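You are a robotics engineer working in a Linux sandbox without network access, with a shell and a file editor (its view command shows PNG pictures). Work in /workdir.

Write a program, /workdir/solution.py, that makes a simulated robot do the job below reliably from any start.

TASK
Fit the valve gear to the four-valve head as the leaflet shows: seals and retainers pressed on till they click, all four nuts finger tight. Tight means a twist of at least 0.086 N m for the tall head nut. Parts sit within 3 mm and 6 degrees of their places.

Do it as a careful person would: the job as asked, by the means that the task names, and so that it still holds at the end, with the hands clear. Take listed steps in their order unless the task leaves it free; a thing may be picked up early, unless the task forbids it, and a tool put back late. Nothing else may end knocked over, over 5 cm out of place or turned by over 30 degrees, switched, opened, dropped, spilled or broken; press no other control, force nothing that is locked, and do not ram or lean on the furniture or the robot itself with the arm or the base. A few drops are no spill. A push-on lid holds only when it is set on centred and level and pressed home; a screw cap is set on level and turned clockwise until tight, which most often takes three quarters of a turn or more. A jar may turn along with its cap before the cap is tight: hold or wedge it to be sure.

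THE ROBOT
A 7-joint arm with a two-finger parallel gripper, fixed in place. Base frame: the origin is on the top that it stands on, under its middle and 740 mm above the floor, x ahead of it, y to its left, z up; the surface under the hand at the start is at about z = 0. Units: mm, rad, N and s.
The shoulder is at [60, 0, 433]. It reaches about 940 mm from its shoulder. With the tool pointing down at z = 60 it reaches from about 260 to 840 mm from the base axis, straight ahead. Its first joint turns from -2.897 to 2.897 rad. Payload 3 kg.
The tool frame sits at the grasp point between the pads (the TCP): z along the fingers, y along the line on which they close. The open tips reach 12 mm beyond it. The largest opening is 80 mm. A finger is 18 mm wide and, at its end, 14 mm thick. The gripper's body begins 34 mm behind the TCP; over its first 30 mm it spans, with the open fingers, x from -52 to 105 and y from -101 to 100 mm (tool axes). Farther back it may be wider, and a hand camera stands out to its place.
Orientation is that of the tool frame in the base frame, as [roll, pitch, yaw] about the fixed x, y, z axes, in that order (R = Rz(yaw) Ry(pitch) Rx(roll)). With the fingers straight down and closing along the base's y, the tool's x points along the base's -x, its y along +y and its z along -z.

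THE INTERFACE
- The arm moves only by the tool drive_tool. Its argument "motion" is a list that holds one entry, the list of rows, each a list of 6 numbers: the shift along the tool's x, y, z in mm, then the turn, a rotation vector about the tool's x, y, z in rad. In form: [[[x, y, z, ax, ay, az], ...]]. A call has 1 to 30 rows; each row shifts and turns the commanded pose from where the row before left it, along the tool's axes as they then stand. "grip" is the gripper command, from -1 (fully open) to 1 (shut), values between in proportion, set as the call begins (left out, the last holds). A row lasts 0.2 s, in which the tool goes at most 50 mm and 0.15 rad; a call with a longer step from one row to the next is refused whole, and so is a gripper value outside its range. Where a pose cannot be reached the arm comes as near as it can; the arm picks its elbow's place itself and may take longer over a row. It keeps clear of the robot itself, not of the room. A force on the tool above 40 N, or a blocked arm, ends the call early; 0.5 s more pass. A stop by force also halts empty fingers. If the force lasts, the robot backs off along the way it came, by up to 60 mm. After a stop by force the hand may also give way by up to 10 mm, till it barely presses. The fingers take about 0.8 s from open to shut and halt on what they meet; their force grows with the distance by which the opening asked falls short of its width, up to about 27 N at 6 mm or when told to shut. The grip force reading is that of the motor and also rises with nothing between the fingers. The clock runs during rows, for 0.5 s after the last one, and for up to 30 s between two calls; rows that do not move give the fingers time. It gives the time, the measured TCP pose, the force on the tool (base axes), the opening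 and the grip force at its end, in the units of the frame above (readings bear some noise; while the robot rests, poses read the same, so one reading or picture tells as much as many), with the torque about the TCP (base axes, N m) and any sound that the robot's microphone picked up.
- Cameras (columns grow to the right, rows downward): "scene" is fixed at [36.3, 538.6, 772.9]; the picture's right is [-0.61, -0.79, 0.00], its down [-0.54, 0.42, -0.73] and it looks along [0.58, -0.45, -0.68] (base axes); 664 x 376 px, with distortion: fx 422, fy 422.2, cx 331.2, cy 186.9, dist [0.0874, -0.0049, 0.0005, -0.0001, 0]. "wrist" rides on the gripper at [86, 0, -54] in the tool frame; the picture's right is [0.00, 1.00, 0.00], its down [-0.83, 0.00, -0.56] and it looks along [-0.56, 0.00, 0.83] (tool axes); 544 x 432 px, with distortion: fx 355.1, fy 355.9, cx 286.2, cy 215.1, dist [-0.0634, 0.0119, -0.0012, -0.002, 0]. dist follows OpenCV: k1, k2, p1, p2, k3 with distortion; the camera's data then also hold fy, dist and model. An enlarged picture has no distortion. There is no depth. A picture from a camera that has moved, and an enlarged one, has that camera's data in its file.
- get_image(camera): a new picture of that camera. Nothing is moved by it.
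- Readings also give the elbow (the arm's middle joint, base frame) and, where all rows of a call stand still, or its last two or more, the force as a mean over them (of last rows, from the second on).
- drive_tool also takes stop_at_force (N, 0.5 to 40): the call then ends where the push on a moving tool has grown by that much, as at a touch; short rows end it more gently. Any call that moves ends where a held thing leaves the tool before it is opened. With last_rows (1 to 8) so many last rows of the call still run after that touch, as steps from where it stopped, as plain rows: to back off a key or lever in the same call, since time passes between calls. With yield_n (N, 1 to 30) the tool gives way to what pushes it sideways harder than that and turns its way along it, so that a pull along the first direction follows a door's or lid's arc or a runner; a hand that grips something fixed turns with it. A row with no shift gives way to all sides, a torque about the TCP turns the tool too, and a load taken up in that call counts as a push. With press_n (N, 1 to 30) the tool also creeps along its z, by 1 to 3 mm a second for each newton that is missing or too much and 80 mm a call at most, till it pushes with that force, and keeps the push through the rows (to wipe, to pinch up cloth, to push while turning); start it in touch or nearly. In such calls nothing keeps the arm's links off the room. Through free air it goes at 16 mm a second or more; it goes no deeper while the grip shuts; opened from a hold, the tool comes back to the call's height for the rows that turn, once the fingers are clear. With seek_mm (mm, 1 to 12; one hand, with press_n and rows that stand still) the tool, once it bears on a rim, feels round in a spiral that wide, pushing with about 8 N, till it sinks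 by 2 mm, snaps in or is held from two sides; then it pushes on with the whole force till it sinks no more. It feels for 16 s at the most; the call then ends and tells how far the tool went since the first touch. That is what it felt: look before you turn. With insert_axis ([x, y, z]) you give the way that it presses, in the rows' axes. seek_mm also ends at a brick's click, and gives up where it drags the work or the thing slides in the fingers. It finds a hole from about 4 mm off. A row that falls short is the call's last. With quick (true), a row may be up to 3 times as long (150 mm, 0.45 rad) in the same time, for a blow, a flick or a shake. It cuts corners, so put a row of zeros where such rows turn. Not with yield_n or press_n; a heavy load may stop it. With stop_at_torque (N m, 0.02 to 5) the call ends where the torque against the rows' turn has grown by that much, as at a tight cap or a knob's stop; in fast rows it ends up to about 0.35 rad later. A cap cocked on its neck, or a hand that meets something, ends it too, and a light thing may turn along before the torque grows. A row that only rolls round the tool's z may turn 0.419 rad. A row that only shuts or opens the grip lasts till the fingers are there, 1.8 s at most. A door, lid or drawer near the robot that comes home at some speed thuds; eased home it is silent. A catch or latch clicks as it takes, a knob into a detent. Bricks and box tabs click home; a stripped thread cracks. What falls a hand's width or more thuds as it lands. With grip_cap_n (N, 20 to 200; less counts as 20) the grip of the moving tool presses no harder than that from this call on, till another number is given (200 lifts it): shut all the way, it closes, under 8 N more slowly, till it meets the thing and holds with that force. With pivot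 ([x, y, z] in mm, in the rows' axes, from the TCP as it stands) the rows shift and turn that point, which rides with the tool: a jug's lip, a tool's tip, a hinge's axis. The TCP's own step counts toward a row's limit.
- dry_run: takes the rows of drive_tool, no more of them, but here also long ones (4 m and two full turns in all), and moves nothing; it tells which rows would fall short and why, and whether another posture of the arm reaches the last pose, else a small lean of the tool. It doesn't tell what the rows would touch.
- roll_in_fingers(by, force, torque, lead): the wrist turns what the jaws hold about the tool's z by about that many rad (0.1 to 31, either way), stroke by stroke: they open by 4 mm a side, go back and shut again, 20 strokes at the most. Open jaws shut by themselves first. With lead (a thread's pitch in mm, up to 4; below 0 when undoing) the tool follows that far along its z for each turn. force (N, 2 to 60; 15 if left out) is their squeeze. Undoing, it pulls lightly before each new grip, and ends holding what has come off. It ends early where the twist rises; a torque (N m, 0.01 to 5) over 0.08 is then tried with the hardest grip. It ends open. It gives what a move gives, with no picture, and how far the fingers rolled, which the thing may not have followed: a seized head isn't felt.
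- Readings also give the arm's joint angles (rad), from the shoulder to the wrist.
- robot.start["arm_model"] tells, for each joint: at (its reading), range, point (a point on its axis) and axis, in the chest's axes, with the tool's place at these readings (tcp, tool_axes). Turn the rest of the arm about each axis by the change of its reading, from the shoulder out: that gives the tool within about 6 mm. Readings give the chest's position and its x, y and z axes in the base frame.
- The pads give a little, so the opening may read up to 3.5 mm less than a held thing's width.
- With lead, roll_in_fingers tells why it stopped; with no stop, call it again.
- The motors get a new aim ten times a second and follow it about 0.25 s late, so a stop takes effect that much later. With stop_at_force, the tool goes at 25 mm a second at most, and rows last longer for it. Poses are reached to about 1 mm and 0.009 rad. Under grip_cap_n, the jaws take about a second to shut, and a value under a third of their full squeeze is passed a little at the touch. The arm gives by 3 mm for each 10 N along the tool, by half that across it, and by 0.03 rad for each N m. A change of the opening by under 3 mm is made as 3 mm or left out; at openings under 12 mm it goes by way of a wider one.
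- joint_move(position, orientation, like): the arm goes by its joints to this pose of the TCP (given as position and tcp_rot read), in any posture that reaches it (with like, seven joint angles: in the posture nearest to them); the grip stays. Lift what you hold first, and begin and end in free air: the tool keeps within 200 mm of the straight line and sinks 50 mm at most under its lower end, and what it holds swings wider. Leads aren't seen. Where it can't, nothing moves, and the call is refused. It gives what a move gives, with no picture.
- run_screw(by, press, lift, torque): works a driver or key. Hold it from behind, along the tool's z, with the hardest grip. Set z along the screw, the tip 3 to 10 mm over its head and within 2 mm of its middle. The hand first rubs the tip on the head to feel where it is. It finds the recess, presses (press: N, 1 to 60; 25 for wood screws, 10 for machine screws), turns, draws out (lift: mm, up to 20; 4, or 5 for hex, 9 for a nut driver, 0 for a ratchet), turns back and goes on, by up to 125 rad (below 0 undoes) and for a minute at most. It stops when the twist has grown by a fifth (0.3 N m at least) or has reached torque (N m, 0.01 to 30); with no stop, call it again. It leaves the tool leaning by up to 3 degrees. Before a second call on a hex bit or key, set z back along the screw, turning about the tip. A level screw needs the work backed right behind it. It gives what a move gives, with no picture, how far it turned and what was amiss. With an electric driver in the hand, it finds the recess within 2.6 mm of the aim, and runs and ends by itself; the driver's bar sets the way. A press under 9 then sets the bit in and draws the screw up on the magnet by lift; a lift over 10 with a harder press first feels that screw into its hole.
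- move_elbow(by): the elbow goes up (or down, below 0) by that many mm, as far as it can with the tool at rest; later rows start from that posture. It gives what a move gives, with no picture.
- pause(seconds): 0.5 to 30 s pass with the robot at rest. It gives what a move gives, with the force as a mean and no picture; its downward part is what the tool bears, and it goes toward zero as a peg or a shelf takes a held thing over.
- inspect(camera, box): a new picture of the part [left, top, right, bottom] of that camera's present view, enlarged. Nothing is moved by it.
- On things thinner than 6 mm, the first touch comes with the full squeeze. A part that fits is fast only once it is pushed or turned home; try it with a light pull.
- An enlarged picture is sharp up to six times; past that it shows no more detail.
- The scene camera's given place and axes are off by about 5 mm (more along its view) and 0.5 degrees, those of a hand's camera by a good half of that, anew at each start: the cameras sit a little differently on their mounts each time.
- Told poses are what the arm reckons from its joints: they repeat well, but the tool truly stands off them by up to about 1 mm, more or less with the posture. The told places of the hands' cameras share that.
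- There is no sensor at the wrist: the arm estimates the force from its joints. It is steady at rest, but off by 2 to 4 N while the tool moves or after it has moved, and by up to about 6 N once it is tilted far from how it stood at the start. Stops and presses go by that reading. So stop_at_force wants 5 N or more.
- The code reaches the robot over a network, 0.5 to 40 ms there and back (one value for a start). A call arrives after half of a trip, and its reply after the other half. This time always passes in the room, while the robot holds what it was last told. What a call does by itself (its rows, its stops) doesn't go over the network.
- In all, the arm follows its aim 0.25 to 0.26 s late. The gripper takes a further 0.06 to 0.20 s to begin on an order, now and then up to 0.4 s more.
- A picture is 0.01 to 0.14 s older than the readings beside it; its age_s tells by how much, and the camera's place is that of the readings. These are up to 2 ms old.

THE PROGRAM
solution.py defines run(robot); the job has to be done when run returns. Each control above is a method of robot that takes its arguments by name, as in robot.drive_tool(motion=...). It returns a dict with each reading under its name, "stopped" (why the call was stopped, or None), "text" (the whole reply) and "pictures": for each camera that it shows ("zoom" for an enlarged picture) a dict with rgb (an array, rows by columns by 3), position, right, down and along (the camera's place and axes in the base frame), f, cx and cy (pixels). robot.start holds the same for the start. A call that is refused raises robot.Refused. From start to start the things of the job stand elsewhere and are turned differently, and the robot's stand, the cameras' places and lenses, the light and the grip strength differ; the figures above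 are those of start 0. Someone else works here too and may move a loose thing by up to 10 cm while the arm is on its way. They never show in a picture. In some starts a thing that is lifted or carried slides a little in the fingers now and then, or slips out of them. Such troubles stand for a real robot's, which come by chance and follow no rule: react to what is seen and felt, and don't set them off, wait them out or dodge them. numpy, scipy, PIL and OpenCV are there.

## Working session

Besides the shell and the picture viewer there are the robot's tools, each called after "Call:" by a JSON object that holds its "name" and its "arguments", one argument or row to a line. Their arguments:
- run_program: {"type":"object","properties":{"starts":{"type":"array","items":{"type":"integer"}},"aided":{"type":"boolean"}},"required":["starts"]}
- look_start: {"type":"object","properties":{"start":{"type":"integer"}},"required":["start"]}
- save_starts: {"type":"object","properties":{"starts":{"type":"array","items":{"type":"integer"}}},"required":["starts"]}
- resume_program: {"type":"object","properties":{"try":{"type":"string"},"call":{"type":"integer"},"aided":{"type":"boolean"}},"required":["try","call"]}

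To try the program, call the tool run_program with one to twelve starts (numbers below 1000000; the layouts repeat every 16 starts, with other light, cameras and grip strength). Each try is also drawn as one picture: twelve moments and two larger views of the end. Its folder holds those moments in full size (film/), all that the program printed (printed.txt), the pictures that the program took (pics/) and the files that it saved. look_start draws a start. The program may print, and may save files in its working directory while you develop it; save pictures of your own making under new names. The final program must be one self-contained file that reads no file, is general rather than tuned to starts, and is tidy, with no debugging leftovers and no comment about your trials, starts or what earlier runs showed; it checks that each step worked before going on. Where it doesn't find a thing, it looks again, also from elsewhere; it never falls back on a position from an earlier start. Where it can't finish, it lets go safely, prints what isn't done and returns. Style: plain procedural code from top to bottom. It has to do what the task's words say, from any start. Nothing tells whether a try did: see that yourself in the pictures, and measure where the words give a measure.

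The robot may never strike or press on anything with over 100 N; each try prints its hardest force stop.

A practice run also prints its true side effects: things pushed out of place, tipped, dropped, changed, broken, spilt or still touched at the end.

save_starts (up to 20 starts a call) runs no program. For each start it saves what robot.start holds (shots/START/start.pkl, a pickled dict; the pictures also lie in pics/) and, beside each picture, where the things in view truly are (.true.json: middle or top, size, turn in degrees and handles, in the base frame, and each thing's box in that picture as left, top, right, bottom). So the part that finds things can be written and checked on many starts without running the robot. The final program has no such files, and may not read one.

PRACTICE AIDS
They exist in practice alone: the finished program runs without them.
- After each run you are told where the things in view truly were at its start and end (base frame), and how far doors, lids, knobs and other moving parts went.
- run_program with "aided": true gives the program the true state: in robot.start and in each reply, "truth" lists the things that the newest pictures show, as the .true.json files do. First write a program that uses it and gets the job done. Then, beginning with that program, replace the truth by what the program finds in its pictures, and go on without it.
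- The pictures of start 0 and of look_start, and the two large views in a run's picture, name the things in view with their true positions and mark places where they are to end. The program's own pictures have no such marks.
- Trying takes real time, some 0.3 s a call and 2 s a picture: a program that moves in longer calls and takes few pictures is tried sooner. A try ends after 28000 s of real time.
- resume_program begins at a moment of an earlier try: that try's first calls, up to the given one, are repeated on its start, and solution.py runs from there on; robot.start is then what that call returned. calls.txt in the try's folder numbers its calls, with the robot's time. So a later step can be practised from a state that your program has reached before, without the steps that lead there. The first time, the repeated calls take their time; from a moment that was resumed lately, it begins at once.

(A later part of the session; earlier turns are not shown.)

```bash
cd /workdir; wc -l src/*; cat src/60_grasp.py
```

```text
  255 src/10_shapes.py
  164 src/20_vision.py
  187 src/30_robot.py
   67 src/40_scene.py
  164 src/45_ways.py
  319 src/50_parts.py
  417 src/60_grasp.py
  406 src/70_fit.py
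 1979 total
# ---------------------------------------------------------------- taking parts and setting them down

# For fitting: the height of the finger tips over the part's origin, the width there, and the headings in the part's frame.
# The camshaft is held between its gear and the flange next to it, so that the fingers stay clear of the valves.
ROUND = range(0, 360, 10)
GRIPS = dict(seal=(-3.5, 13, ROUND), spring=(3, 23, ROUND), retainer=(2.2, 13, ROUND), dowel=(3, 12, ROUND),
             nut=(-2, 13, range(0, 360, 60)), camshaft=(11.7, 26.8, (0, 180)), carrier=(30.5, 17.1, (90, 270)))
TILTS = np.radians([-32, -25, -20, -15, -10, -5, 0, 5, 10, 15, 20, 25, 30, 35, 40, 45, 50])


def clasp(point, heading, tilt, x, z):
    """The tool in a part's frame, holding it so that this point of it is at x, z between the pads."""
    return facing(point, np.radians(heading), np.radians(tilt)) @ shift(-x, 0, -z)


def fitting_grips(kind, rolls=range(0, 360, 6)):
    """The grips by which a part goes into its seat. A grip is the tool's pose in the part's frame, a width and a price."""
    tips, width, headings = GRIPS[kind]
    if kind == 'camshaft':
        return [(clasp((0, -45.6, 0), h, t, 0, 12 + tips), width, 0) for h in headings for t in rolls]
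    return [(clasp((0, 0, tips), h, 0, 0, 12), width, 0) for h in headings]


def turning_grips(kind, T):
    """Square grips by which a part can be moved to a better place or turned over."""
    if kind == 'camshaft':
        return ([(H, width, 4) for H, width, _ in fitting_grips(kind)]
                + [(spin('y', a) @ clasp((0, 0, 0), h, t, 0, z), 26, 7) for a in np.radians(range(0, 360, 10))
                   for h in (90, 270) for t in range(-50, 51, 5) for z in (4, 7, 10)])
    if kind == 'carrier':
        return [(clasp((0, 0, 34), h, t, 0, z), *((17.1, 4) if h % 180 else (55.4, 4.5)))
                for h in (0, 90, 180, 270) for t in range(-50, 51, 5) for z in (7, 9)]
    half, radius = SMALL[kind]
    up, out = T[2, :3], []
    F = spin('z', np.arctan2(up[1], up[0]) if np.hypot(*up[:2]) > 0.05 else 0) @ shift(z=-1.25 * (kind == 'retainer'))
    across, endwise = (F, 2 * radius + 1.5 * (kind == 'nut'), range(0, 360, 15)), (F @ spin('x', np.pi / 2), 2 * half, (0, 180))
    offsets = [(shift(-x, 0, -z), 4 + 0.01 * x ** 2 + 0.05 * z) for x in (-4, -2, 0, 2, 4) for z in (5, 7, 9)]
    for E, width, headings in (across, endwise):
        for H in (E @ clasp((0, 0, 0), h, t, 0, 0) for h in headings for t in range(0, 360, 5)):
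            if up @ H[:3, 2] < -0.62 and abs(up @ H[:3, 1]) < 0.45:
                out += [(H @ offset, width, price) for offset, price in offsets]
    return out


def freeing_grips(kind, T):
    """Grips from any side and with less room to spare, for a small part that has to be got out of a tight place."""
    ends, out = [np.split(corners, 2) for _, corners in MODELS[kind]['solids']], []
    points = np.concatenate([np.linspace(a, b, int(abs(b - a)[0, 2] / 1.3) + 2).reshape(-1, 3) for a, b in ends])
    offsets = np.array([(x, 0, z) for x in range(-9, 10, 3) for z in (6, 8, *range(10, 18))])
    for tool in (facing(T[:3, 3], h, t) for h in np.radians(range(0, 360, 10)) for t in np.radians(range(-50, 51, 10))):
        for H in (inverse(T) @ tool @ spin('x', lean) for lean in (-0.4, -0.2, 0, 0.2, 0.4)):
            x, y, z = np.moveaxis(points @ H[:3, :3] + offsets[:, None], 2, 0)
            depth = np.minimum(np.minimum(8.77 - abs(x), 12 - z), (17.8 - abs(x) - z) * 0.71)  # inside the pads' outline
            sides = np.where(depth > -0.7, [y, -y], -99)
            extent = sides.max(2)
            touching = sides > extent[..., None] - 0.5
            hold = (touching * depth).max(2).min(0)
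            contacts = (touching * (x + 1j * z)).sum(2) / touching.sum(2)
            width, centre = extent.sum(0), (extent[0] - extent[1]) / 2
            price = 6 + 6 / np.maximum(hold, 0.1) + 0.2 * abs(contacts[0] - contacts[1]) + 0.3 * abs(width - 2 * min(SMALL[kind]))
            out += [(H @ pose((0, centre[i], 0) - offsets[i]), round(width[i]) - 3, price[i])
                    for i in np.flatnonzero((hold > 0.8) & (width > 10))]
    return out


def opening(width):
    return min(width + 8, 80)


def tried(thing, tools):
    """A price for each tool pose that is turned like one that has failed on this part."""
    return sum(3.0 * (np.sum(tools[:, :3, :3] * failed[:3, :3], (1, 2)) > 2.9) for failed in thing['failed'])


def rate(thing, grips, price):
    """The price of each grip, with what it takes to reach it and how near it comes to other things."""
    T, (tools, widths, own_price) = thing['T'], map(np.array, zip(*grips))
    tools = T @ tools
    price = np.where(tools[:, 2, 2] < -0.62, price + own_price + 6 * tools[:, 2, 1] ** 2 + tried(thing, tools), np.inf)
    if thing['kind'] == 'camshaft':
        price += 4 * (1 - tools[:, 2, 2] ** 2)  # a slanted hand may set it rolling
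    others, own = obstacles(thing), relief(shapes(thing['kind'], T), T[:3, 3], 260, 1, 0.3, 0)[0]
    for margin, spacing, fine in ((0, 30, np.inf), (0, 2.5, np.inf), (0.7, 2.5, 3), (2, 2.5, 2), (4, 2.5, 0.8), (7, 2.5, 0.3)):
        heights, corner, cell = relief(others, T[:3, 3], 260, 1, margin, min(margin + 0.3, 1.0))
        chart = np.maximum(heights, own), corner, cell
        for width in set(widths[np.isfinite(price)]):
            i = np.flatnonzero(np.isfinite(price) & (widths == width))
            price[i[headroom(chart, tools[i], hand_points(opening(width), spacing)) <= 0]] += fine
        i = np.flatnonzero(np.isfinite(price))
        if spacing == 30 and len(i):
            _, first, same = np.unique(tools[i, :3, :3].reshape(-1, 9).round(2), axis=0, return_index=True, return_inverse=True)
            reach, over = (reachable(shift(z=z) @ tools[i[first]])[1] for z in (0, 45))
            price[i] += (reach + 0.3 * np.minimum(over, 5))[same.ravel()]
        elif len(i):
            price[price > price.min() + min(fine, 6) + 0.1] = np.inf
    return price


def outcomes(kind, grips):
    """For each grip the best way to set the part down: how much remains to be done then, and the tool's tilt."""
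    G = inverse(np.array([grip[0] for grip in grips]))
    corners, hand, left = corners_of(kind)[::3], hand_points(30, 30), []
    for tilt in TILTS:
        up = facing((0, 0, 0), 0, tilt)[2]
        row = up @ G
        drop = (row[:, :3] @ corners.T).min(1) + row[:, 3] - (hand @ up[:3]).min() + 1
        lean = np.degrees(np.arccos(np.clip(row[:, 2], -1, 1)))
        if kind in ('spring', 'dowel'):
            lean = np.minimum(lean, 180 - lean)
        if kind == 'camshaft':
            todo = (row[:, 1] / 0.1) ** 2
        else:
            rests = ((0, 35, 0), (129, 12, 4), (180, 15, 7)) if kind == 'retainer' else ((0, 14, 0), (90, 12, 4), (180, 14, 7))
            todo = np.min([more + ((lean - at) / within) ** 2 for at, within, more in rests], 0)
        left.append(todo + (np.maximum(drop, 0) / 2.5) ** 2 + 0.3 * tilt ** 2)
    return np.min(left, 0), TILTS[np.argmin(left, 0)]


def approach(kind, seat, G):
    """Of the turns of a held part in its seat that leave room for the fingers, the easiest: its price and the part's pose."""
    turns = (0, np.pi)
    if kind in SMALL:
        heading = dict(dowel=-25, nut=78 if seat[0, 3] * seat[1, 3] > 0 else -18).get(kind, 90)
        turns = np.radians((heading, heading + 180)) - np.arctan2(-G[0, 1], -G[0, 0])
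    seats = np.array([seat @ spin('z', a) for a in turns])
    if kind == 'camshaft':  # where the hand would lean too far, it goes in upright and the lobes are turned up afterwards
        seats = np.array([seat @ spin('y', np.arctan2(G[2, 0], -G[2, 2]) * (G[2, 2] > -0.9))])
    tools = S['head'] @ seats @ inverse(G)
    price = reachable(shift(z=30) @ tools)[1] + (kind == 'nut') * np.minimum(reachable(tools @ spin('z', 1.1))[1], 99)
    return price.min(), seats[price.argmin()]


def plan(thing, seat):
    """How to take a part: straight to its seat if it can be, else to a free place where it will stand better."""
    kind, T = thing['kind'], thing['T']
    if kind in ('spring', 'dowel') and T[2, 2] < 0:
        T = thing['T'] = T @ spin('x', np.pi)
    way = dict(price=np.inf)
    if seat is not None:
        grips, price = fitting_grips(kind), 0.0
        if kind == 'camshaft':
            price = np.array([approach(kind, seat, inverse(H))[0] + min(5 + 5 * H[2, 2], 1) for H, _, _ in grips])
        price = rate(thing, grips, price)
        H, width, _ = grips[price.argmin()]
        way = dict(price=price.min(), H=H, width=width, direct=True, tilt=0.0)
    for source, worth_trying in ((turning_grips, 4), (freeing_grips, 11 if kind in SMALL else np.inf)):
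        if way['price'] > worth_trying:
            grips = source(kind, T)
            left, tilts = outcomes(kind, grips)
            price = rate(thing, grips, left)
            H, width, _ = grips[price.argmin()]
            if price.min() < way['price']:
                way = dict(price=price.min(), H=H, width=width, direct=False, tilt=tilts[price.argmin()])
    return way if np.isfinite(way['price']) else None


def closeup(thing, radius):
    kind = thing['kind']
    span = 2 * radius + (30 if kind == 'spring' else 20 if kind in SMALL else 115)
    return screened(photo(middle(kind, thing['T']), span), thing)


def examine(thing):
    """Look closely at a part, from a second side if need be. False if it isn't there."""
    kind, T, radius = thing['kind'], thing['T'], 25 if thing['tries'] else 14
    unlike, by = (0, 0, -1), 0.15
    for _ in range(2):
        if view(middle(kind, T), 170 if kind in SMALL else 240, unlike=unlike, by=by):
            pic = closeup(thing, radius)
            worth, share, seen = identify(kind, T[:3, 3], [pic], radius, [T])
            save('ex_%s_%d' % (kind, share * 100), pic, [(MODELS[kind], seen)]); log('  examine', kind, round(worth), round(share, 2), seen[:3, 3], (seen - T)[:3, 3], round(np.degrees(angle(seen[:3, 2], (0, 0, 1)))))  #D
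            if share > SURE[kind]:
                thing.update(T=seen, pic=pic, share=max(share, thing['share']))
                return True
            unlike = pic['T'][:3, 2]
        by = 0.6
    refute(thing)
    return False


def refute(thing):
    """Forget a part that isn't there. If it surely was, it counts as lost."""
    forget(thing)
    S['refuted'].append((thing['kind'], thing['T']))
    if surety(thing) > BEYOND_DOUBT:
        S['lost'][thing['kind']] = thing['T'][:3, 3]


def alike(kind, T, near):
    """Of the poses that look the same as T, the nearest to the given one."""
    count = dict(carrier=2, nut=6).get(kind, 360)
    turns = np.outer(np.arange(count) * 2 * np.pi / count, (0, 0, 1))
    if kind == 'camshaft':
        turns = np.outer(np.linspace(-0.1, 0.1, 21), (0, 1, 0))
    flips = [np.eye(4)] + [spin('x', np.pi)] * (kind in ('spring', 'dowel'))
    options = np.concatenate([(T @ F)[:3, :3] @ twist(turns) for F in flips])
    return pose(T[:3, 3], options[np.sum(options * near[:3, :3], (1, 2)).argmax()])


def aim_at(thing, seat):
    """Plan a grip and check the part's place from just above it. The plan comes back, or None."""
    kind = thing['kind']
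    for _ in range(3):
        way = plan(thing, seat)
        thing['blocked'] = way is None
        if way is None:
            log('  BLOCKED')  #D
            return None
        log('  plan', round(way['price'], 2), 'width', way['width'], 'tool z', (thing['T'] @ way['H'])[:3, 2], 'G', inverse(way['H'])[:3, 3], 'direct' if way['direct'] else 'set %d' % np.degrees(way['tilt']))  #D
        tool = thing['T'] @ way['H']
        if not travel(shift(z=28) @ tool, opening(way['width'])):
            break
        pics = [closeup(thing, 10), thing['pic']]
        T = refined(kind, identify(kind, thing['T'][:3, 3], pics, 6, [thing['T']])[2], pics[:1])
        share = support(kind, T, pics[:1])
        save('hov_%s_%d' % (kind, share * 100), pics[0], [(MODELS[kind], T)]); log('  hover', round(share, 2), T[:3, 3] - thing['T'][:3, 3], round(np.degrees(angle(T[:3, 2], (0, 0, 1)))))  #D
        if share < SURE[kind] - 0.08:
            break
        thing['T'] = alike(kind, T, thing['T'])
        if apart(thing['T'] @ way['H'], tool) < 2 and askew(thing['T'] @ way['H'], tool) < 0.06:
            return way
    log('  AIM FAILED')  #D
    thing['failed'].append(tool)
    return None


def draw_out(corners):
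    """Draw a held part with these corners sideways from under the robot's stand, whose top overhangs the bench."""
    sides = STAND[0][0][:4]
    ways = 20 - (corners @ sides[:, :3].T - sides[:, 3]).min(0)
    if ways.min() > 0:
        log('  draw out', ways)  #D
        drive(pose(sides[ways.argmin(), :3] * ways.min()) @ S['aim'], step=5, stop_at_force=12)


def take(thing, seat):
    """Pick a part up. False if it isn't in the hand afterwards."""
    thing['blocked'] = False
    way = examine(thing) and aim_at(thing, seat)
    if not way:
        return False
    kind, goal, width = thing['kind'], thing['T'] @ way['H'], way['width']
    if drive(shift(z=20) @ goal, step=5, stop_at_force=10):
        settle(goal, step=3, stop_at_force=10)
    G, (squeeze, empty) = inverse(way['H']), (5, 6) if kind == 'seal' else (0, 2)
    G[[0, 2], 3] = (inverse(S['tool']) @ thing['T'])[[0, 2], 3]
    log('  miss', vec(inverse(goal) @ S['tool']))  #D
    if apart(S['tool'], goal) < 2.5:
        jaws(squeeze)
        log('  gap', S['gap'], 'of', width); S['lifted'] = S['t']  #D
        if max(empty, (width - 7) * way['direct']) < S['gap'] < width + 6:
            S['held'] = {**thing, **way, 'G': G, 'empty': empty}
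            if rise(goal[2, 3] + 14, 4, stop_at_force=18) or not S['held']:
                forget(thing)
                if S['held']:
                    draw_out(corners_of(kind, S['tool'] @ G))
                return S['held'] is not None
        let_go(opening(width))
    log('  TAKE FAILED')  #D
    thing['failed'].append(goal)
    rise(goal[2, 3] + 35)
    return False


def pushes(thing):
    """Ways to push a part into the open with one finger, each with its price, the tool's pose behind it and its shift."""
    T, corners, hand, others = thing['T'], corners_of(thing['kind'], thing['T']), hand_points(80, 2.5), obstacles(thing)
    low, top, upper = corners[:, 2].min(), corners[:, 2].max(), hand[hand[:, 2] < -10]
    tight, roomy = (relief(others, T[:3, 3], 380, 1, margin, 1) for margin in (0.5, 3))
    at_tips = relief([s for s in others if s is not STAND[0]] + shapes(thing['kind'], T), T[:3, 3], 380, 1, 0.5, 1)
    room = (cv2.distanceTransform((tight[0] < top + 30).astype(np.uint8), cv2.DIST_L2, 5), *tight[1:])
    for d in level(circle(1, n=24), 0):
        track = np.array([pose(k * d) for k in range(15, 131, 5)])
        clear = (headroom(tight, track, corners + (0, 0, 2.5)) > 0) & [on_table(T[:3, 3] + 1.5 * U[:3, 3]) for U in track]
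        track, behind = track[:np.argmin([*clear, False])], T[:3, 3] + d * ((corners - T[:3, 3]) @ d).min()
        tips = np.array([pose((*(behind - b * d)[:2], z)) for b in range(4, 26, 3) for z in np.linspace(low + 5, top - 1, 3)])
        turns = [facing((0, 0, 0), np.arctan2(d[1], d[0]) + k * np.pi / 2, tilt) @ spin('x', lean) @ shift(0, side * 47, -12)
                 for k in range(4) for tilt in TILTS for lean in (-0.3, -0.15, 0, 0.15, 0.3) for side in (-1, 1)]
        tools = (tips[:, None] @ turns).reshape(-1, 4, 4)
        for chart, points in ((at_tips, hand[::60]), (tight, upper[::60]), (at_tips, hand), (tight, upper), (tight, hand - (0, 0, 25))):
            tools = tools[headroom(chart, tools, points) > 0]
        tools = tools[np.argsort(tools[:, 2, 3] + 20 * tools[:, 2, 2])[:150]]
        if len(tools) and len(track):
            count = np.cumprod([headroom(tight, U @ tools, hand) > 0 for U in track], 0).sum(0)
            moves = track[count - 1]
            price = reachable(tools)[1] + reachable(moves @ tools)[1] + 2 * (headroom(roomy, tools, upper) < 0)
            price += (tools[:, 2, 3] - low + np.maximum(above(room, (moves @ T)[:, :3, 3] * (1, 1, 0)), -110)) / 10
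            price += tried(thing, tools)
            yield from (way for way, n in zip(zip(price, tools, moves), count) if n and np.isfinite(way[0]))


def shove(thing):
    """Push a part that no grip reaches to a roomier place. False if there is no way to."""
    _, tool, move = min(pushes(thing), key=lambda way: way[0], default=(0, None, None))
    log('  shove', tool is not None and (move[:3, 3], vec(tool)))  #D
    if tool is None:
        return False
    thing['failed'].append(tool)
    if not travel(shift(z=15) @ tool @ shift(z=-25), 80):
        return False
    if drive(tool @ shift(z=-25), tool, step=3, stop_at_force=8):
        drive(move @ tool, step=5, stop_at_force=12)
        thing.update(T=pose((S['tool'] - tool)[:3, 3] * (1, 1, 0)) @ thing['T'], failed=[])
        drive(pose(-4 * unit(move[:3, 3])) @ S['aim'])
    drive(S['aim'] @ shift(z=-25), step=10)
    rise(S['aim'][2, 3] + 20)
    return True


def drag(thing):
    """Draw a part that is hemmed in between the valves to the head's middle, with the shut fingers pressed on top of it."""
    corners, hand = corners_of(thing['kind'], thing['T']), hand_points(0, 2.5)
    x, y, _ = apply(inverse(S['head']), thing['T'][:3, 3])
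    top = corners[corners[:, 2] > corners[:, 2].max() - 1].mean(0)
    track = [S['head'] @ shift(-x * min(k, 1), -y * max(k - 1, 0)) @ inverse(S['head']) for k in np.linspace(0, 2, 9)]
    offsets = np.array([(a, b, -12) for a in (-8, -4, 0, 4, 8) for b in range(-12, 13, 4)])
    turns = [facing(top, h, t) @ spin('x', lean) for h in bearing(S['head']) + np.radians(range(0, 360, 15))
             for t in (-0.3, 0, 0.3) for lean in (-0.15, 0, 0.15)]
    tools = np.array([R @ pose(offset) for R in turns for offset in offsets])
    price = (reachable(turns)[1][:, None] + np.hypot(offsets[:, 0] / 3, offsets[:, 1] / 8)).ravel()
    price += tried(thing, tools) + 10 * (1 + tools[:, 2, 2])
    tight, roomy = (relief(obstacles(thing), top, 260, 1, margin, 0.5) for margin in (0.7, 2.5))
    clear = (headroom(tight, tools, hand) > 0) & np.isfinite(price)
    if abs(x) > 36 or abs(y) > 38 or np.hypot(x, y) < 3 or not clear.any():
        return False
    tools, price = tools[clear], price[clear]
    count = np.cumprod([headroom(tight, U @ tools, hand) > 0 for U in track], 0).sum(0)
    best = np.argmin(price - count + 2 * (headroom(roomy, tools, hand) < 0))
    tool = tools[best]
    log('  drag', round(price[best], 1), count[best], round(x), round(y), vec(inverse(S['head']) @ tool), inverse(tool) @ (*top, 1))  #D
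    thing['failed'].append(tool)
    if travel(shift(z=15) @ tool, 1) and settle(shift(z=10) @ tool, step=5, stop_at_force=8):
        drive(shift(z=-3) @ tool, step=2, stop_at_force=6)
        start = shift(z=S['tool'][2, 3] - tool[2, 3] - 1.5) @ tool
        log('    on top', (S['tool'] - tool)[:3, 3], round(S['force'], 1))  #D
        drive(start)
        drive(*[U @ start for U in track[:count[best]]], step=3, stop_at_force=12)
        log('    dragged', apply(inverse(S['head']), S['tool'][:3, 3] - tool[:3, 3] + thing['T'][:3, 3]), round(S['force'], 1))  #D
        thing['T'] = pose((S['tool'] - tool)[:3, 3] * (0.7, 0.7, 0)) @ thing['T']
    rise(S['aim'][2, 3] + 35, 5)
    return True


def free_place(held):
    """A tool pose that sets the held part on a clear part of the board, off the table's edge and easy to take again."""
    kind, G, head, here = held['kind'], held['G'], S['head'][:2, 3], S['tool'][:2, 3]
    big, upright = kind not in SMALL, facing((0, 0, 0), 0, held['tilt'])
    corners = np.concatenate([corners for _, corners in shapes(kind, G)])
    height = -min(apply(upright, corners)[:, 2].min(), apply(upright, hand_points(30, 30))[:, 2].min() - 1)
    spot = np.array([(x, y, BOARD_TOP) for x in range(-300, 301, 15) for y in range(-110, 96, 15)], float)
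    places, edge = apply(S['board'], spot), np.minimum(349 - np.abs(spot[:, 0]), 139 - np.abs(spot[:, 1] + 10))
    heights, corner, cell = relief(obstacles(), head, 420, 3, 1, 0)
    room = cv2.distanceTransform((heights < BOARD_TOP + 2).astype(np.uint8), cv2.DIST_L2, 5) * cell
    room = -above((room, corner, cell), places * (1, 1, 0))
    price = np.maximum((100 if big else 65) - np.minimum(room, edge + 15), 0) / 12
    price += (np.maximum(np.abs(np.hypot(places[:, 0] - 60, places[:, 1]) - 480) - 90, 0) / 70) ** 2
    price += (np.linalg.norm(places[:, :2] - here, axis=1) + np.linalg.norm(places[:, :2] - head, axis=1)) / 400
    price += 2.0 * ((places[:, :2] - head) @ (here - head) < -1500) + np.maximum(-spot[:, 1], 0) / 60
    price += [sum(1.5 * (np.linalg.norm(p - q) < 50) for q in S['used']) for p in places]
    chosen = []
    for i in np.argsort(price):
        if room[i] > (66 if big else 24) and edge[i] > (60 if big else 20) and len(chosen) < 20:
            chosen += [i] * all(np.linalg.norm(places[i] - places[j]) > 25 for j in chosen)
    if not chosen:
        return None
    turns = [spin('z', a) @ upright for a in np.radians(np.arange(0, 360, 15))]
    tools = np.array([pose(places[i] + (*-(R @ G)[:2, 3], height)) @ R for i in chosen for R in turns])
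    Q, ease = reachable(tools)
    price = np.repeat(price[chosen], len(turns)) + ease + 0.2 * np.abs(Q - S['joints']).max(1)
    chart, hand = relief(obstacles(), head, 600, 2, 6, 0.5), hand_points(opening(held['width']), 5)
    price[headroom(chart, tools, hand) < 0] = np.inf
    if kind == 'camshaft':
        price += 3 * np.abs((inverse(S['board']) @ tools @ G)[:, 0, 1])  # so that it would roll along the board, not off it
    again = []
    for T in tools @ G:
        axis = np.arctan2(T[1, 2], T[0, 2])
        if big:
            again.append([pose(T[:3, 3]) @ spin('z', np.arctan2(-T[0, 1], T[1, 1])) @ H for H, _, _ in fitting_grips(kind, [0])])
        else:
            tilts = (0.85, -0.55) if abs(T[2, 2]) < 0.8 else (0, 0)
            again.append([facing(T[:3, 3] + (0, 0, 15), axis + k * np.pi, tilt) for k, tilt in enumerate(tilts)])
    again = np.reshape(again, (-1, 4, 4))
    awkward = (headroom(chart, again, hand) < 0) | (again[:, 2, 2] > -0.62)
    price += np.minimum(reachable(again)[1] + 3 * awkward, 4).reshape(len(tools), -1).min(1)
    return tools[price.argmin()] if np.isfinite(price.min()) else None


def let_go(gap):
    S['held'] = None
    jaws(gap)


def set_down():
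    """Put the held part on a free place and let go of it. The part comes back as a loose thing, or None if it was lost."""
    held = S['held']
    for _ in range(3):
        goal = free_place(held)
        log('  place', goal is not None and vec(inverse(S['head']) @ goal @ held['G']))  #D
        if goal is not None and travel(shift(z=15) @ goal) or not S['held']:
            break
        S['used'].append((S['tool'] if goal is None else goal @ held['G'])[:3, 3])
    else:
        goal = None
    if not S['held']:
        return None
    if goal is None:
        drive(pose((*S['aim'][:2, 3], 15), S['aim'][:3, :3]), step=3, stop_at_force=8)
    else:
        drive(shift(z=-1) @ goal, step=3, stop_at_force=8)
    thing = add(held['kind'], S['tool'] @ held['G'], tries=held['tries'] + 1)
    S['lost'].pop(held['kind'], None)
    S['used'].append(thing['T'][:3, 3])
    let_go(opening(held['width']))
    rise(S['aim'][2, 3] + 35, 10)
    return thing
```

```bash
cd /workdir; cat src/70_fit.py
```

```text
# ---------------------------------------------------------------- fitting parts to the head

SEATS = ([(kind, shift(*at, z)) for kind, z in (('seal', 82.2), ('spring', 83.3), ('retainer', 104)) for at in STEMS]
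         + [('camshaft', shift(z=BEARING_TOP))] + [('dowel', shift(*at, 92)) for at in STUDS[:2]]
         + [('carrier', shift(z=BEARING_TOP))] + [('nut', shift(*at, 120)) for at in STUDS])
# The heights over its seat of a part just before it meets the head, and of the part where the fingers let go of it.
ENTRY = dict(seal=(37, 24), spring=(46, 0), retainer=(14, 0.7), camshaft=(24, 0), dowel=(39, 11.3), carrier=(34.5, 0),
             nut=(11, 7.9))
# For a push with the finger tips: their gap, the height of the part's top over its origin, and how far the arm may give.
PUSH = dict(seal=(7, 6, 19), spring=(15, 17, 0), retainer=(8, 6, 19), dowel=(15.5, 8.2, 13), carrier=(8, 40, 10))
RELEASE = dict(seal=20, spring=30, retainer=20, camshaft=34, dowel=15.5, carrier=24, nut=19)  # openings that fit in the head
CLICKS = ('seal', 'retainer')
FLAT = np.pi / 3
NUT_GRIP = 134.5  # the tool's height in the head's frame while it turns a nut
TIGHT = (0.15, 0.12)  # the twist asked of a nut in N m, at first and at the least


def locate_head():
    """Bring the head's pose up to date from where the camera is; it has some play on its board."""
    pic = photo(apply(S['head'], (0, 0, 85)), 190)
    pic['screens'] += fitted_shapes()
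    if S['held']:
        pic['screens'] += shapes(S['held']['kind'], pic['tool'] @ S['held']['G'])
    for radius, turns in ((4, (0,)), (30, (-0.08, -0.04, 0, 0.04, 0.08))):
        guesses = [pose((*S['head'][:2, 3], HEAD_LIFT)) @ spin('z', bearing(S['head']) + a) for a in turns]
        _, share, T = search(MODELS['head'], guesses, [pic], radius, [1.5, 1, 0.6, 0.4, 0.3, 0.3], keep=2,
                             freedom=(3, 3, 0.01, 1e-5, 1e-5, 0.01))
        log('  head', round(share, 2), vec(inverse(S['head']) @ T)[[0, 1, 5]]); save('head_%d' % (share * 100), pic, [(MODELS['head'], T)])  #D
        if share > 0.55:
            S['head'] = T
            if apart(T, S['board']) > 4 or askew(T, S['board']) > 0.04:
                S['board'] = shift(z=-HEAD_LIFT) @ T
            return True
    return False


def steady():
    """Look at how the part sits in the fingers. False if it has slid or can't be made out."""
    held = S['held']
    kind, G, M = held['kind'], held['G'], MODELS[held['kind']]
    pic = photo(middle(kind, S['tool'] @ G), 50 if kind in SMALL else 135)
    tool, squash, fits = pic['tool'], np.diag([1, 0.73 if kind == 'seal' else 1, 1, 1]), []
    for z in (0, -2.5, 2.5, 5):
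        T = fit(M, tool @ shift(z=z) @ squash @ G, [pic], [1.5] + FINE, (0.7, 0.5, 0.7, 0.02, 0.08, 0.02), tool[:3, :3])
        fits.append((np.divide(*agreement(M, T, [pic])) - 0.05 * (z != 0), inverse(tool) @ T))
    share, seen = max(fits, key=lambda c: c[0])
    save('in_%s_%d' % (kind, share * 100), pic, [(M, tool @ seen)])  #D
    seen = pose(seen[:3, 3], twist(rotvec((inverse(squash) @ seen)[:3, :3])))
    log('  inhand', round(share, 2), (seen - G)[:3, 3], np.degrees(rotvec(seen[:3, :3] @ G[:3, :3].T)))  #D
    if share < SURE[kind] - 0.05:
        return False
    held['G'] = seen
    axis = 1 if kind == 'camshaft' else 2
    if apart(seen, G) > (1.5 if kind in SMALL else 3) or angle(seen[:3, axis], G[:3, axis]) > 0.09:
        return False
    if kind in SMALL:
        held['G'] = pose(seen[:3, 3], G[:3, :3])
    return True


def lower(goal, force, beyond=2.5, near=1.7):
    """Go straight down to a tool pose, feeling round for the way in where it sticks. How high the tool ends over it."""
    held = S['held']
    for radius in (1.0, 1.8, 0):
        drive(shift(z=-beyond) @ goal, step=3, stop_at_force=force)
        left = S['tool'][2, 3] - goal[2, 3]
        log('  lower', round(left, 1), 'F', round(S['force'], 1), 'miss', (S['tool'] - goal)[:2, 3])  #D
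        if left < near or not radius or S['held'] is not held:
            return left
        here = shift(z=left - 3) @ goal
        drive(*[shift(x, y) @ here for x, y in circle(radius, n=8)], here)


def thread(goal):
    """Work the held seal gently onto its stem, which spreads the fingers. False if it stays on the tip."""
    for y in (0, 0.9, -0.9, 1.7, -1.7):
        if S['held'] and S['gap'] < 10.2 and settle(shift(z=36) @ goal @ shift(y=y)):
            lower(shift(z=30) @ goal @ shift(y=y), 10, 0)
            log('  thread', y, S['gap'])  #D
    return S['gap'] >= 10.2


def push_home(kind, seat):
    """Push on a part's top with the finger tips, till it clicks if it should. False if it isn't felt in its seat."""
    (gap, top, hardest), entry = PUSH[kind], ENTRY[kind][0]
    heading, point = np.arctan2(-S['aim'][0, 1], S['aim'][1, 1]), apply(seat, (0, 0, top + 12))
    for again in range(3):
        if again:
            jaws(RELEASE[kind])
            rise(point[2] + entry + 10)
            locate_head()
        goal = facing(apply(S['head'], point), heading)
        if kind == 'dowel':  # the hand leans outwards, as its inner finger would brush the camshaft and turn it
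            side = np.sign(goal[:2, 1] @ (goal - S['head'])[:2, 3])
            goal = goal @ shift(0, side * 3.9, 12) @ spin('x', side * 0.15) @ shift(0, -side * gap / 2, -12)
        settle(shift(z=entry if again else 6) @ goal, step=10, stop_at_force=10)
        jaws(gap)
        left = lower(goal, 9, 7, 3.8 if kind == 'dowel' else 1.7)
        for give in range(7, hardest + 1, 3):
            if not -3 < left < 5.5 or not drive(shift(z=-give) @ goal, step=3):
                break
            left = S['tool'][2, 3] - goal[2, 3]
            log('  press', give, round(left, 1), 'F', round(S['force'], 1))  #D
            if S['clicked'] if kind in CLICKS else left < 0.9:
                break
        if S['clicked'] if kind in CLICKS else -3 < left < 1.7:
            return True
        if again and left < -3:
            return False
    if kind in SMALL:
        S['jammed'] = left > 2.5
        S['doubts'] += [f'no click was heard from a {kind}'] * (kind in CLICKS and not S['jammed'])
    return kind in SMALL and not S['jammed']


def seen_in_seat(kind, seat, heights):
    """The pose in which a part shows at about one of these heights over its seat, in the seat's frame, or None."""
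    M, T, turns = MODELS[kind], S['head'] @ seat, np.radians((0, 15, 30, 45) if kind == 'nut' else (0,))
    pic = screened(photo(middle(kind, T) + (0, 0, np.mean(heights)), 45 if kind in SMALL else 140), seat)
    freedom = (0.4, 0.4, 2, 0.005, 0.005, 0.2) if kind in SMALL else (1, 1, 3, 0.05, 0.05, 0.02)
    fits = [fit(M, T @ shift(z=z) @ spin('z', a), [pic], FINE, freedom, T[:3, :3]) for z in heights for a in turns]
    share, seen = max(((np.divide(*agreement(M, U, [pic])), U) for U in fits), key=lambda c: c[0])
    if kind == 'camshaft':
        _, share, seen = rolled(seen, [pic])
    log('  seen', round(share, 2), vec(inverse(T) @ seen)); save('seen_%s_%d' % (kind, share * 100), pic, [(M, seen)])  #D
    return inverse(T) @ seen if share > (0.38 if kind == 'spring' else SURE[kind]) else None


def turn_by_gear(seat, roll):
    """Turn the camshaft in its bearings, stroke by stroke, by the rim of its gear."""
    strokes = int(np.ceil(abs(roll) / 0.7))
    arcs = np.array([[seat @ spin('y', a) @ clasp((0, -63, 0), h, 0, 0, 8) for a in np.linspace(-roll, roll, 5) / strokes / 2]
                     for h in (90, 270)])
    arc = min(arcs, key=lambda arc: reachable(S['head'] @ arc)[1].max())
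    if not (travel(shift(z=50) @ S['head'] @ arc[2], 44) and locate_head()):
        return
    arc = S['head'] @ arc
    if settle(shift(z=27) @ arc[2]) and settle(arc[2], step=3, stop_at_force=8):
        for _ in range(strokes):
            turned = drive(arc[0], stop_at_force=15) and jaws(28) and drive(*arc[1:], stop_at_force=20)
            log('  gear', turned, S['gap'], round(S['force'], 1))  #D
            if not (jaws(44) and turned):
                break
        drive(arc[2])
    rise(arc[2, 2, 3] + 50, 10)


def lobes_up(seat):
    """Check that the camshaft lies in its bearings, and turn it till its lobes point up. False if it doesn't lie so."""
    for again in range(5):
        seen = seen_in_seat('camshaft', seat, (0, 4))
        if seen is None or np.linalg.norm(seen[:3, 3]) > 2 or angle(seen[:3, 1], (0, 1, 0)) > 0.06:
            return False
        roll = np.arctan2(seen[0, 2], seen[2, 2])
        if abs(roll) < (0.05 if again < 3 else 0.085):
            return True
        turn_by_gear(seat, -roll)
    return False


def check_camshaft():
    """Look at the lobes once more before the carrier covers them, and set them right if they have turned."""
    seat = dict(SEATS)['camshaft']
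    for by in (0.3, 0, 0.6):
        if view((S['head'] @ seat)[:3, 3], 190, by=by) and locate_head() and lobes_up(seat):
            return
    S['doubts'].append("the camshaft's lobes may not point up")


def nut_height(seat):
    seen = seen_in_seat('nut', seat, np.arange(0, 9, 1.3))
    return None if seen is None else seen[2, 3]


def tighten(start):
    """Roll a nut on in short strokes from this tool pose till it has twice stood the twist. False if it doesn't."""
    stops, (torque, least) = 0, TIGHT
    for _ in range(50):
        reply = note(S['robot'].roll_in_fingers(by=1.04, force=15, torque=torque, lead=1.5))
        log('    roll', round(S['tool'][2, 3], 1), S['gap'], reply['fingers rolled'], reply['strokes'], torque, reply['stopped'])  #D
        S['aim'] = S['tool']
        if S['gap'] < 10:
            return False
        drive(start, turn=0.36)
        if reply['stopped'] and 'twist' in reply['stopped']:
            stops += 1
        elif reply['strokes'] > 1:  # the hardest grip went over the nut's corners
            torque = max(torque - 0.015, least)
        else:
            stops = 0
        if stops == 2:
            return True
    return False


def screw_down(seat):
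    """Run the nut down its stud a flat at a time, in the sector that the carrier leaves to the fingers, and tighten it."""
    start, lowest = S['aim'], apply(S['head'], (0, 0, NUT_GRIP))[2]
    drive(start @ spin('z', FLAT), turn=0.2)
    let_go(RELEASE['nut'])
    drive(start, turn=0.36)
    strokes, before = 8, 99
    for _ in range(8):
        for _ in range(strokes):
            start = shift(z=-min(0.25, start[2, 3] - lowest)) @ start
            drive(S['aim'], start @ spin('z', FLAT), turn=0.36, gap=0)
            gripped = S['gap'] > 10
            if not gripped or S['force'] > 12: log('    stroke', S['gap'], round(S['force'], 1))  #D
            drive(S['aim'], start, turn=0.36, gap=RELEASE['nut'])
            if not gripped:
                return False
        height = nut_height(seat)
        if height is None or height < 1.5 or height > before - 0.2:
            break
        strokes, before = int(np.clip((height - 0.8) / 0.3, 1, 12)), height
    done = tighten(start) and (nut_height(seat) or 0) < 2.5
    S['jammed'] = not done and S['gap'] > 10
    return done


def retighten(seat):
    """Try a nut once more, now that the others pull on the carrier too. False if it isn't felt to be tight."""
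    H = clasp((0, 0, NUT_GRIP - seat[2, 3]), 0, 0, 0, 0)
    grip = approach('nut', seat, inverse(H))[1] @ H
    if not (travel(shift(z=30) @ S['head'] @ grip, RELEASE['nut']) and locate_head()):
        return False
    start = S['head'] @ grip
    done = settle(shift(z=10) @ start) and drive(start, step=3, stop_at_force=8) and tighten(start)
    jaws(RELEASE['nut'])
    rise(start[2, 3] + 30, 10)
    return done


def secure(kind, seat, goal):
    """Make a part fast that has been set on its seat from this tool pose. False if it isn't found to be in place."""
    entry, release = ENTRY[kind]
    if kind == 'nut':
        if not S['held']:
            jaws(RELEASE[kind])
            drive(shift(z=release) @ goal, step=3, stop_at_force=8)
        done = screw_down(seat)
        jaws(RELEASE[kind])
    else:
        if S['held']:
            drive(shift(z=S['tool'][2, 3] - goal[2, 3]) @ goal)
        let_go(RELEASE[kind])
        done = kind in PUSH and (S['clicked'] and kind in CLICKS or push_home(kind, seat))
    rise(goal[2, 3] + entry + 20, 10)
    if kind == 'camshaft':
        done = lobes_up(seat)
    elif S['jammed'] and kind in PUSH:
        seen = seen_in_seat(kind, seat, (0, 3, 6))
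        done = seen is not None and seen[2, 3] < 2.5
        S['jammed'] = not done
    if done:
        S['fitted'].append((kind, seat))
        S['lost'].pop(kind, None)
    return done


def insert(seat):
    """Bring the held part into its seat and make it fast. If that fails, it is still in the hand, loose or lost."""
    held = S['held']
    kind, lenient, (entry, release) = held['kind'], held['tries'] > 5, ENTRY[held['kind']]
    turned = approach(kind, seat, held['G'])[1]
    if not (steady() or lenient) or not travel(shift(z=entry + 20) @ S['head'] @ turned @ inverse(held['G'])):
        return
    if not locate_head() or not (steady() or lenient):
        return
    goal, S['clicked'] = S['head'] @ turned @ inverse(held['G']), False
    settle(shift(z=entry) @ goal)
    stuck = kind == 'seal' and not thread(goal)
    if S['held'] and not stuck:
        left = lower(shift(z=release) @ goal, 10, 0 if kind in ('seal', 'dowel') else 2.5)
        stuck = left > (2.5 if kind in ('nut', 'camshaft', 'carrier') else 5)
    if S['held'] and stuck:
        rise(goal[2, 3] + entry + 15, 5)
        return
    if not secure(kind, seat, goal):
        log('  INSERT FAILED')  #D
        if kind in SMALL:
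            S['lost'][kind] = (S['head'] @ seat)[:3, 3]
        else:
            add(kind, S['head'] @ seat, tries=held['tries'] + 1)


def vacant(seat):
    return all(seat is not taken for _, taken in S['fitted'])


def fallen_in(kind, near):
    """If a part that was lost over the head has fallen into a seat of its kind, finish fitting it there."""
    H, _, _ = fitting_grips(kind, [0])[0]
    for seat in (seat for k, seat in SEATS if k == kind and vacant(seat)):
        if np.linalg.norm((near - apply(S['head'], seat[:3, 3]))[:2]) < 50:
            grip = approach(kind, seat, inverse(H))[1] @ H
            log('  FALLEN IN?', seat[:3, 3])  #D
            if travel(shift(z=ENTRY[kind][0] + 20) @ S['head'] @ grip, RELEASE[kind]) and locate_head():
                S['clicked'] = False
                if seen_in_seat(kind, seat, (0, 3, 8)) is not None and secure(kind, seat, S['head'] @ grip):
                    return


def neighbours(thing):
    others = sorted((other for other in S['things'] if other is not thing), key=lambda other: apart(other['T'], thing['T']))
    return [other for other in others[:4] if apart(other['T'], thing['T']) < 150]


def make_room(thing):
    """Free a part that no grip reaches: move the neighbour that is in the way, or else push the part itself."""
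    log('MAKE ROOM')  #D
    others, culprits = neighbours(thing), []
    for other in others:
        forget(other)
        if not culprits and plan(thing, None):
            culprits.append(other)
        S['things'].append(other)
    if any(take(other, None) for other in culprits) or not shove(thing) and any(take(other, None) for other in others):
        moved = set_down()
        if moved:
            examine(moved)


def in_head(thing):
    return ground(thing['T'][:3, 3]) > PLATE_TOP


def rank(thing):
    """The order in which like parts are taken: any that fell into the head, then the sure, untried and near ones."""
    doubtful = surety(thing) <= BEYOND_DOUBT
    return thing['tries'] - thing['share'] + apart(thing['T'], S['head']) / 1000 + doubtful - 8 * in_head(thing)


def fit_part(kind, seat):
    """Fetch a part of this kind, stand it the right way up if need be, and fit it. False if the seat stays vacant."""
    thing = None
    for _ in range(25):
        if kind in S['lost'] and not S['jammed']:
            fallen_in(kind, S['lost'][kind])
        if S['jammed'] or not vacant(seat):
            break
        while S['lost']:
            seek(*S['lost'].popitem())
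        if not loose(kind):
            seek(kind)
        if not loose(kind):
            break
        thing = thing or min(loose(kind), key=rank)
        if take(thing, seat):
            if S['held']['direct']:
                insert(seat)
            thing = set_down() if S['held'] else None
            continue
        thing['tries'] += 1
        if len(thing['failed']) > 4:
            refute(thing)
        elif in_head(thing) and (thing['blocked'] or len(thing['failed']) > 1):
            if kind in SMALL and (drag(thing) or shove(thing)):
                thing['failed'] = thing['failed'][-2:]
        elif thing['blocked'] and all(other['blocked'] for other in loose(kind)):
            make_room(thing)
        elif len(thing['failed']) == 2:
            for other in neighbours(thing):
                examine(other)
        thing = None
    return not vacant(seat)


def assemble():
    """Do the job. Why it can't be finished comes back, or None."""
    if not find_bench():
        return 'the head and its leaflet were not found'
    survey(list(COUNT))
    for kind in ('carrier', 'camshaft'):
        seek(kind)
    log('missing', {k: missing(k) for k in COUNT if missing(k)}); dump('survey')  #D
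    for kind, seat in SEATS:
        log('=====', kind, seat[:3, 3])  #D
        if kind == 'carrier':
            check_camshaft()
        if not fit_part(kind, seat):
            return f'a {kind} ' + ('is jammed' if S['jammed'] else 'could not be fitted' if loose(kind) else 'was not found')
        dump('s%02d' % (len(S['fitted']) - 1))  #D
    for kind, seat in SEATS[-COUNT['nut']:]:
        log('===== retighten', seat[:3, 3])  #D
        if not (retighten(seat) or retighten(seat)):
            S['doubts'].append('a nut could not be tried a second time')


def run(robot):
    begin(robot)
    try:
        trouble = assemble()
    except robot.Refused as refusal:
        trouble = f'the robot refused a call ({refusal})'
    if S['held']:
        set_down()
    rise(S['aim'][2, 3] + 60)
    jaws(80)
    left = [kind for kind, _ in SEATS[len(S['fitted']):]]
    if left:
        print(f'Stopped because {trouble}. Not fitted:', ', '.join(f'{left.count(k)} x {k}' for k in COUNT if k in left))
    else:
        print('The valve gear is fitted and all four nuts are tight.')
    for doubt in S['doubts']:
        print(f'Not certain: {doubt}.')
```

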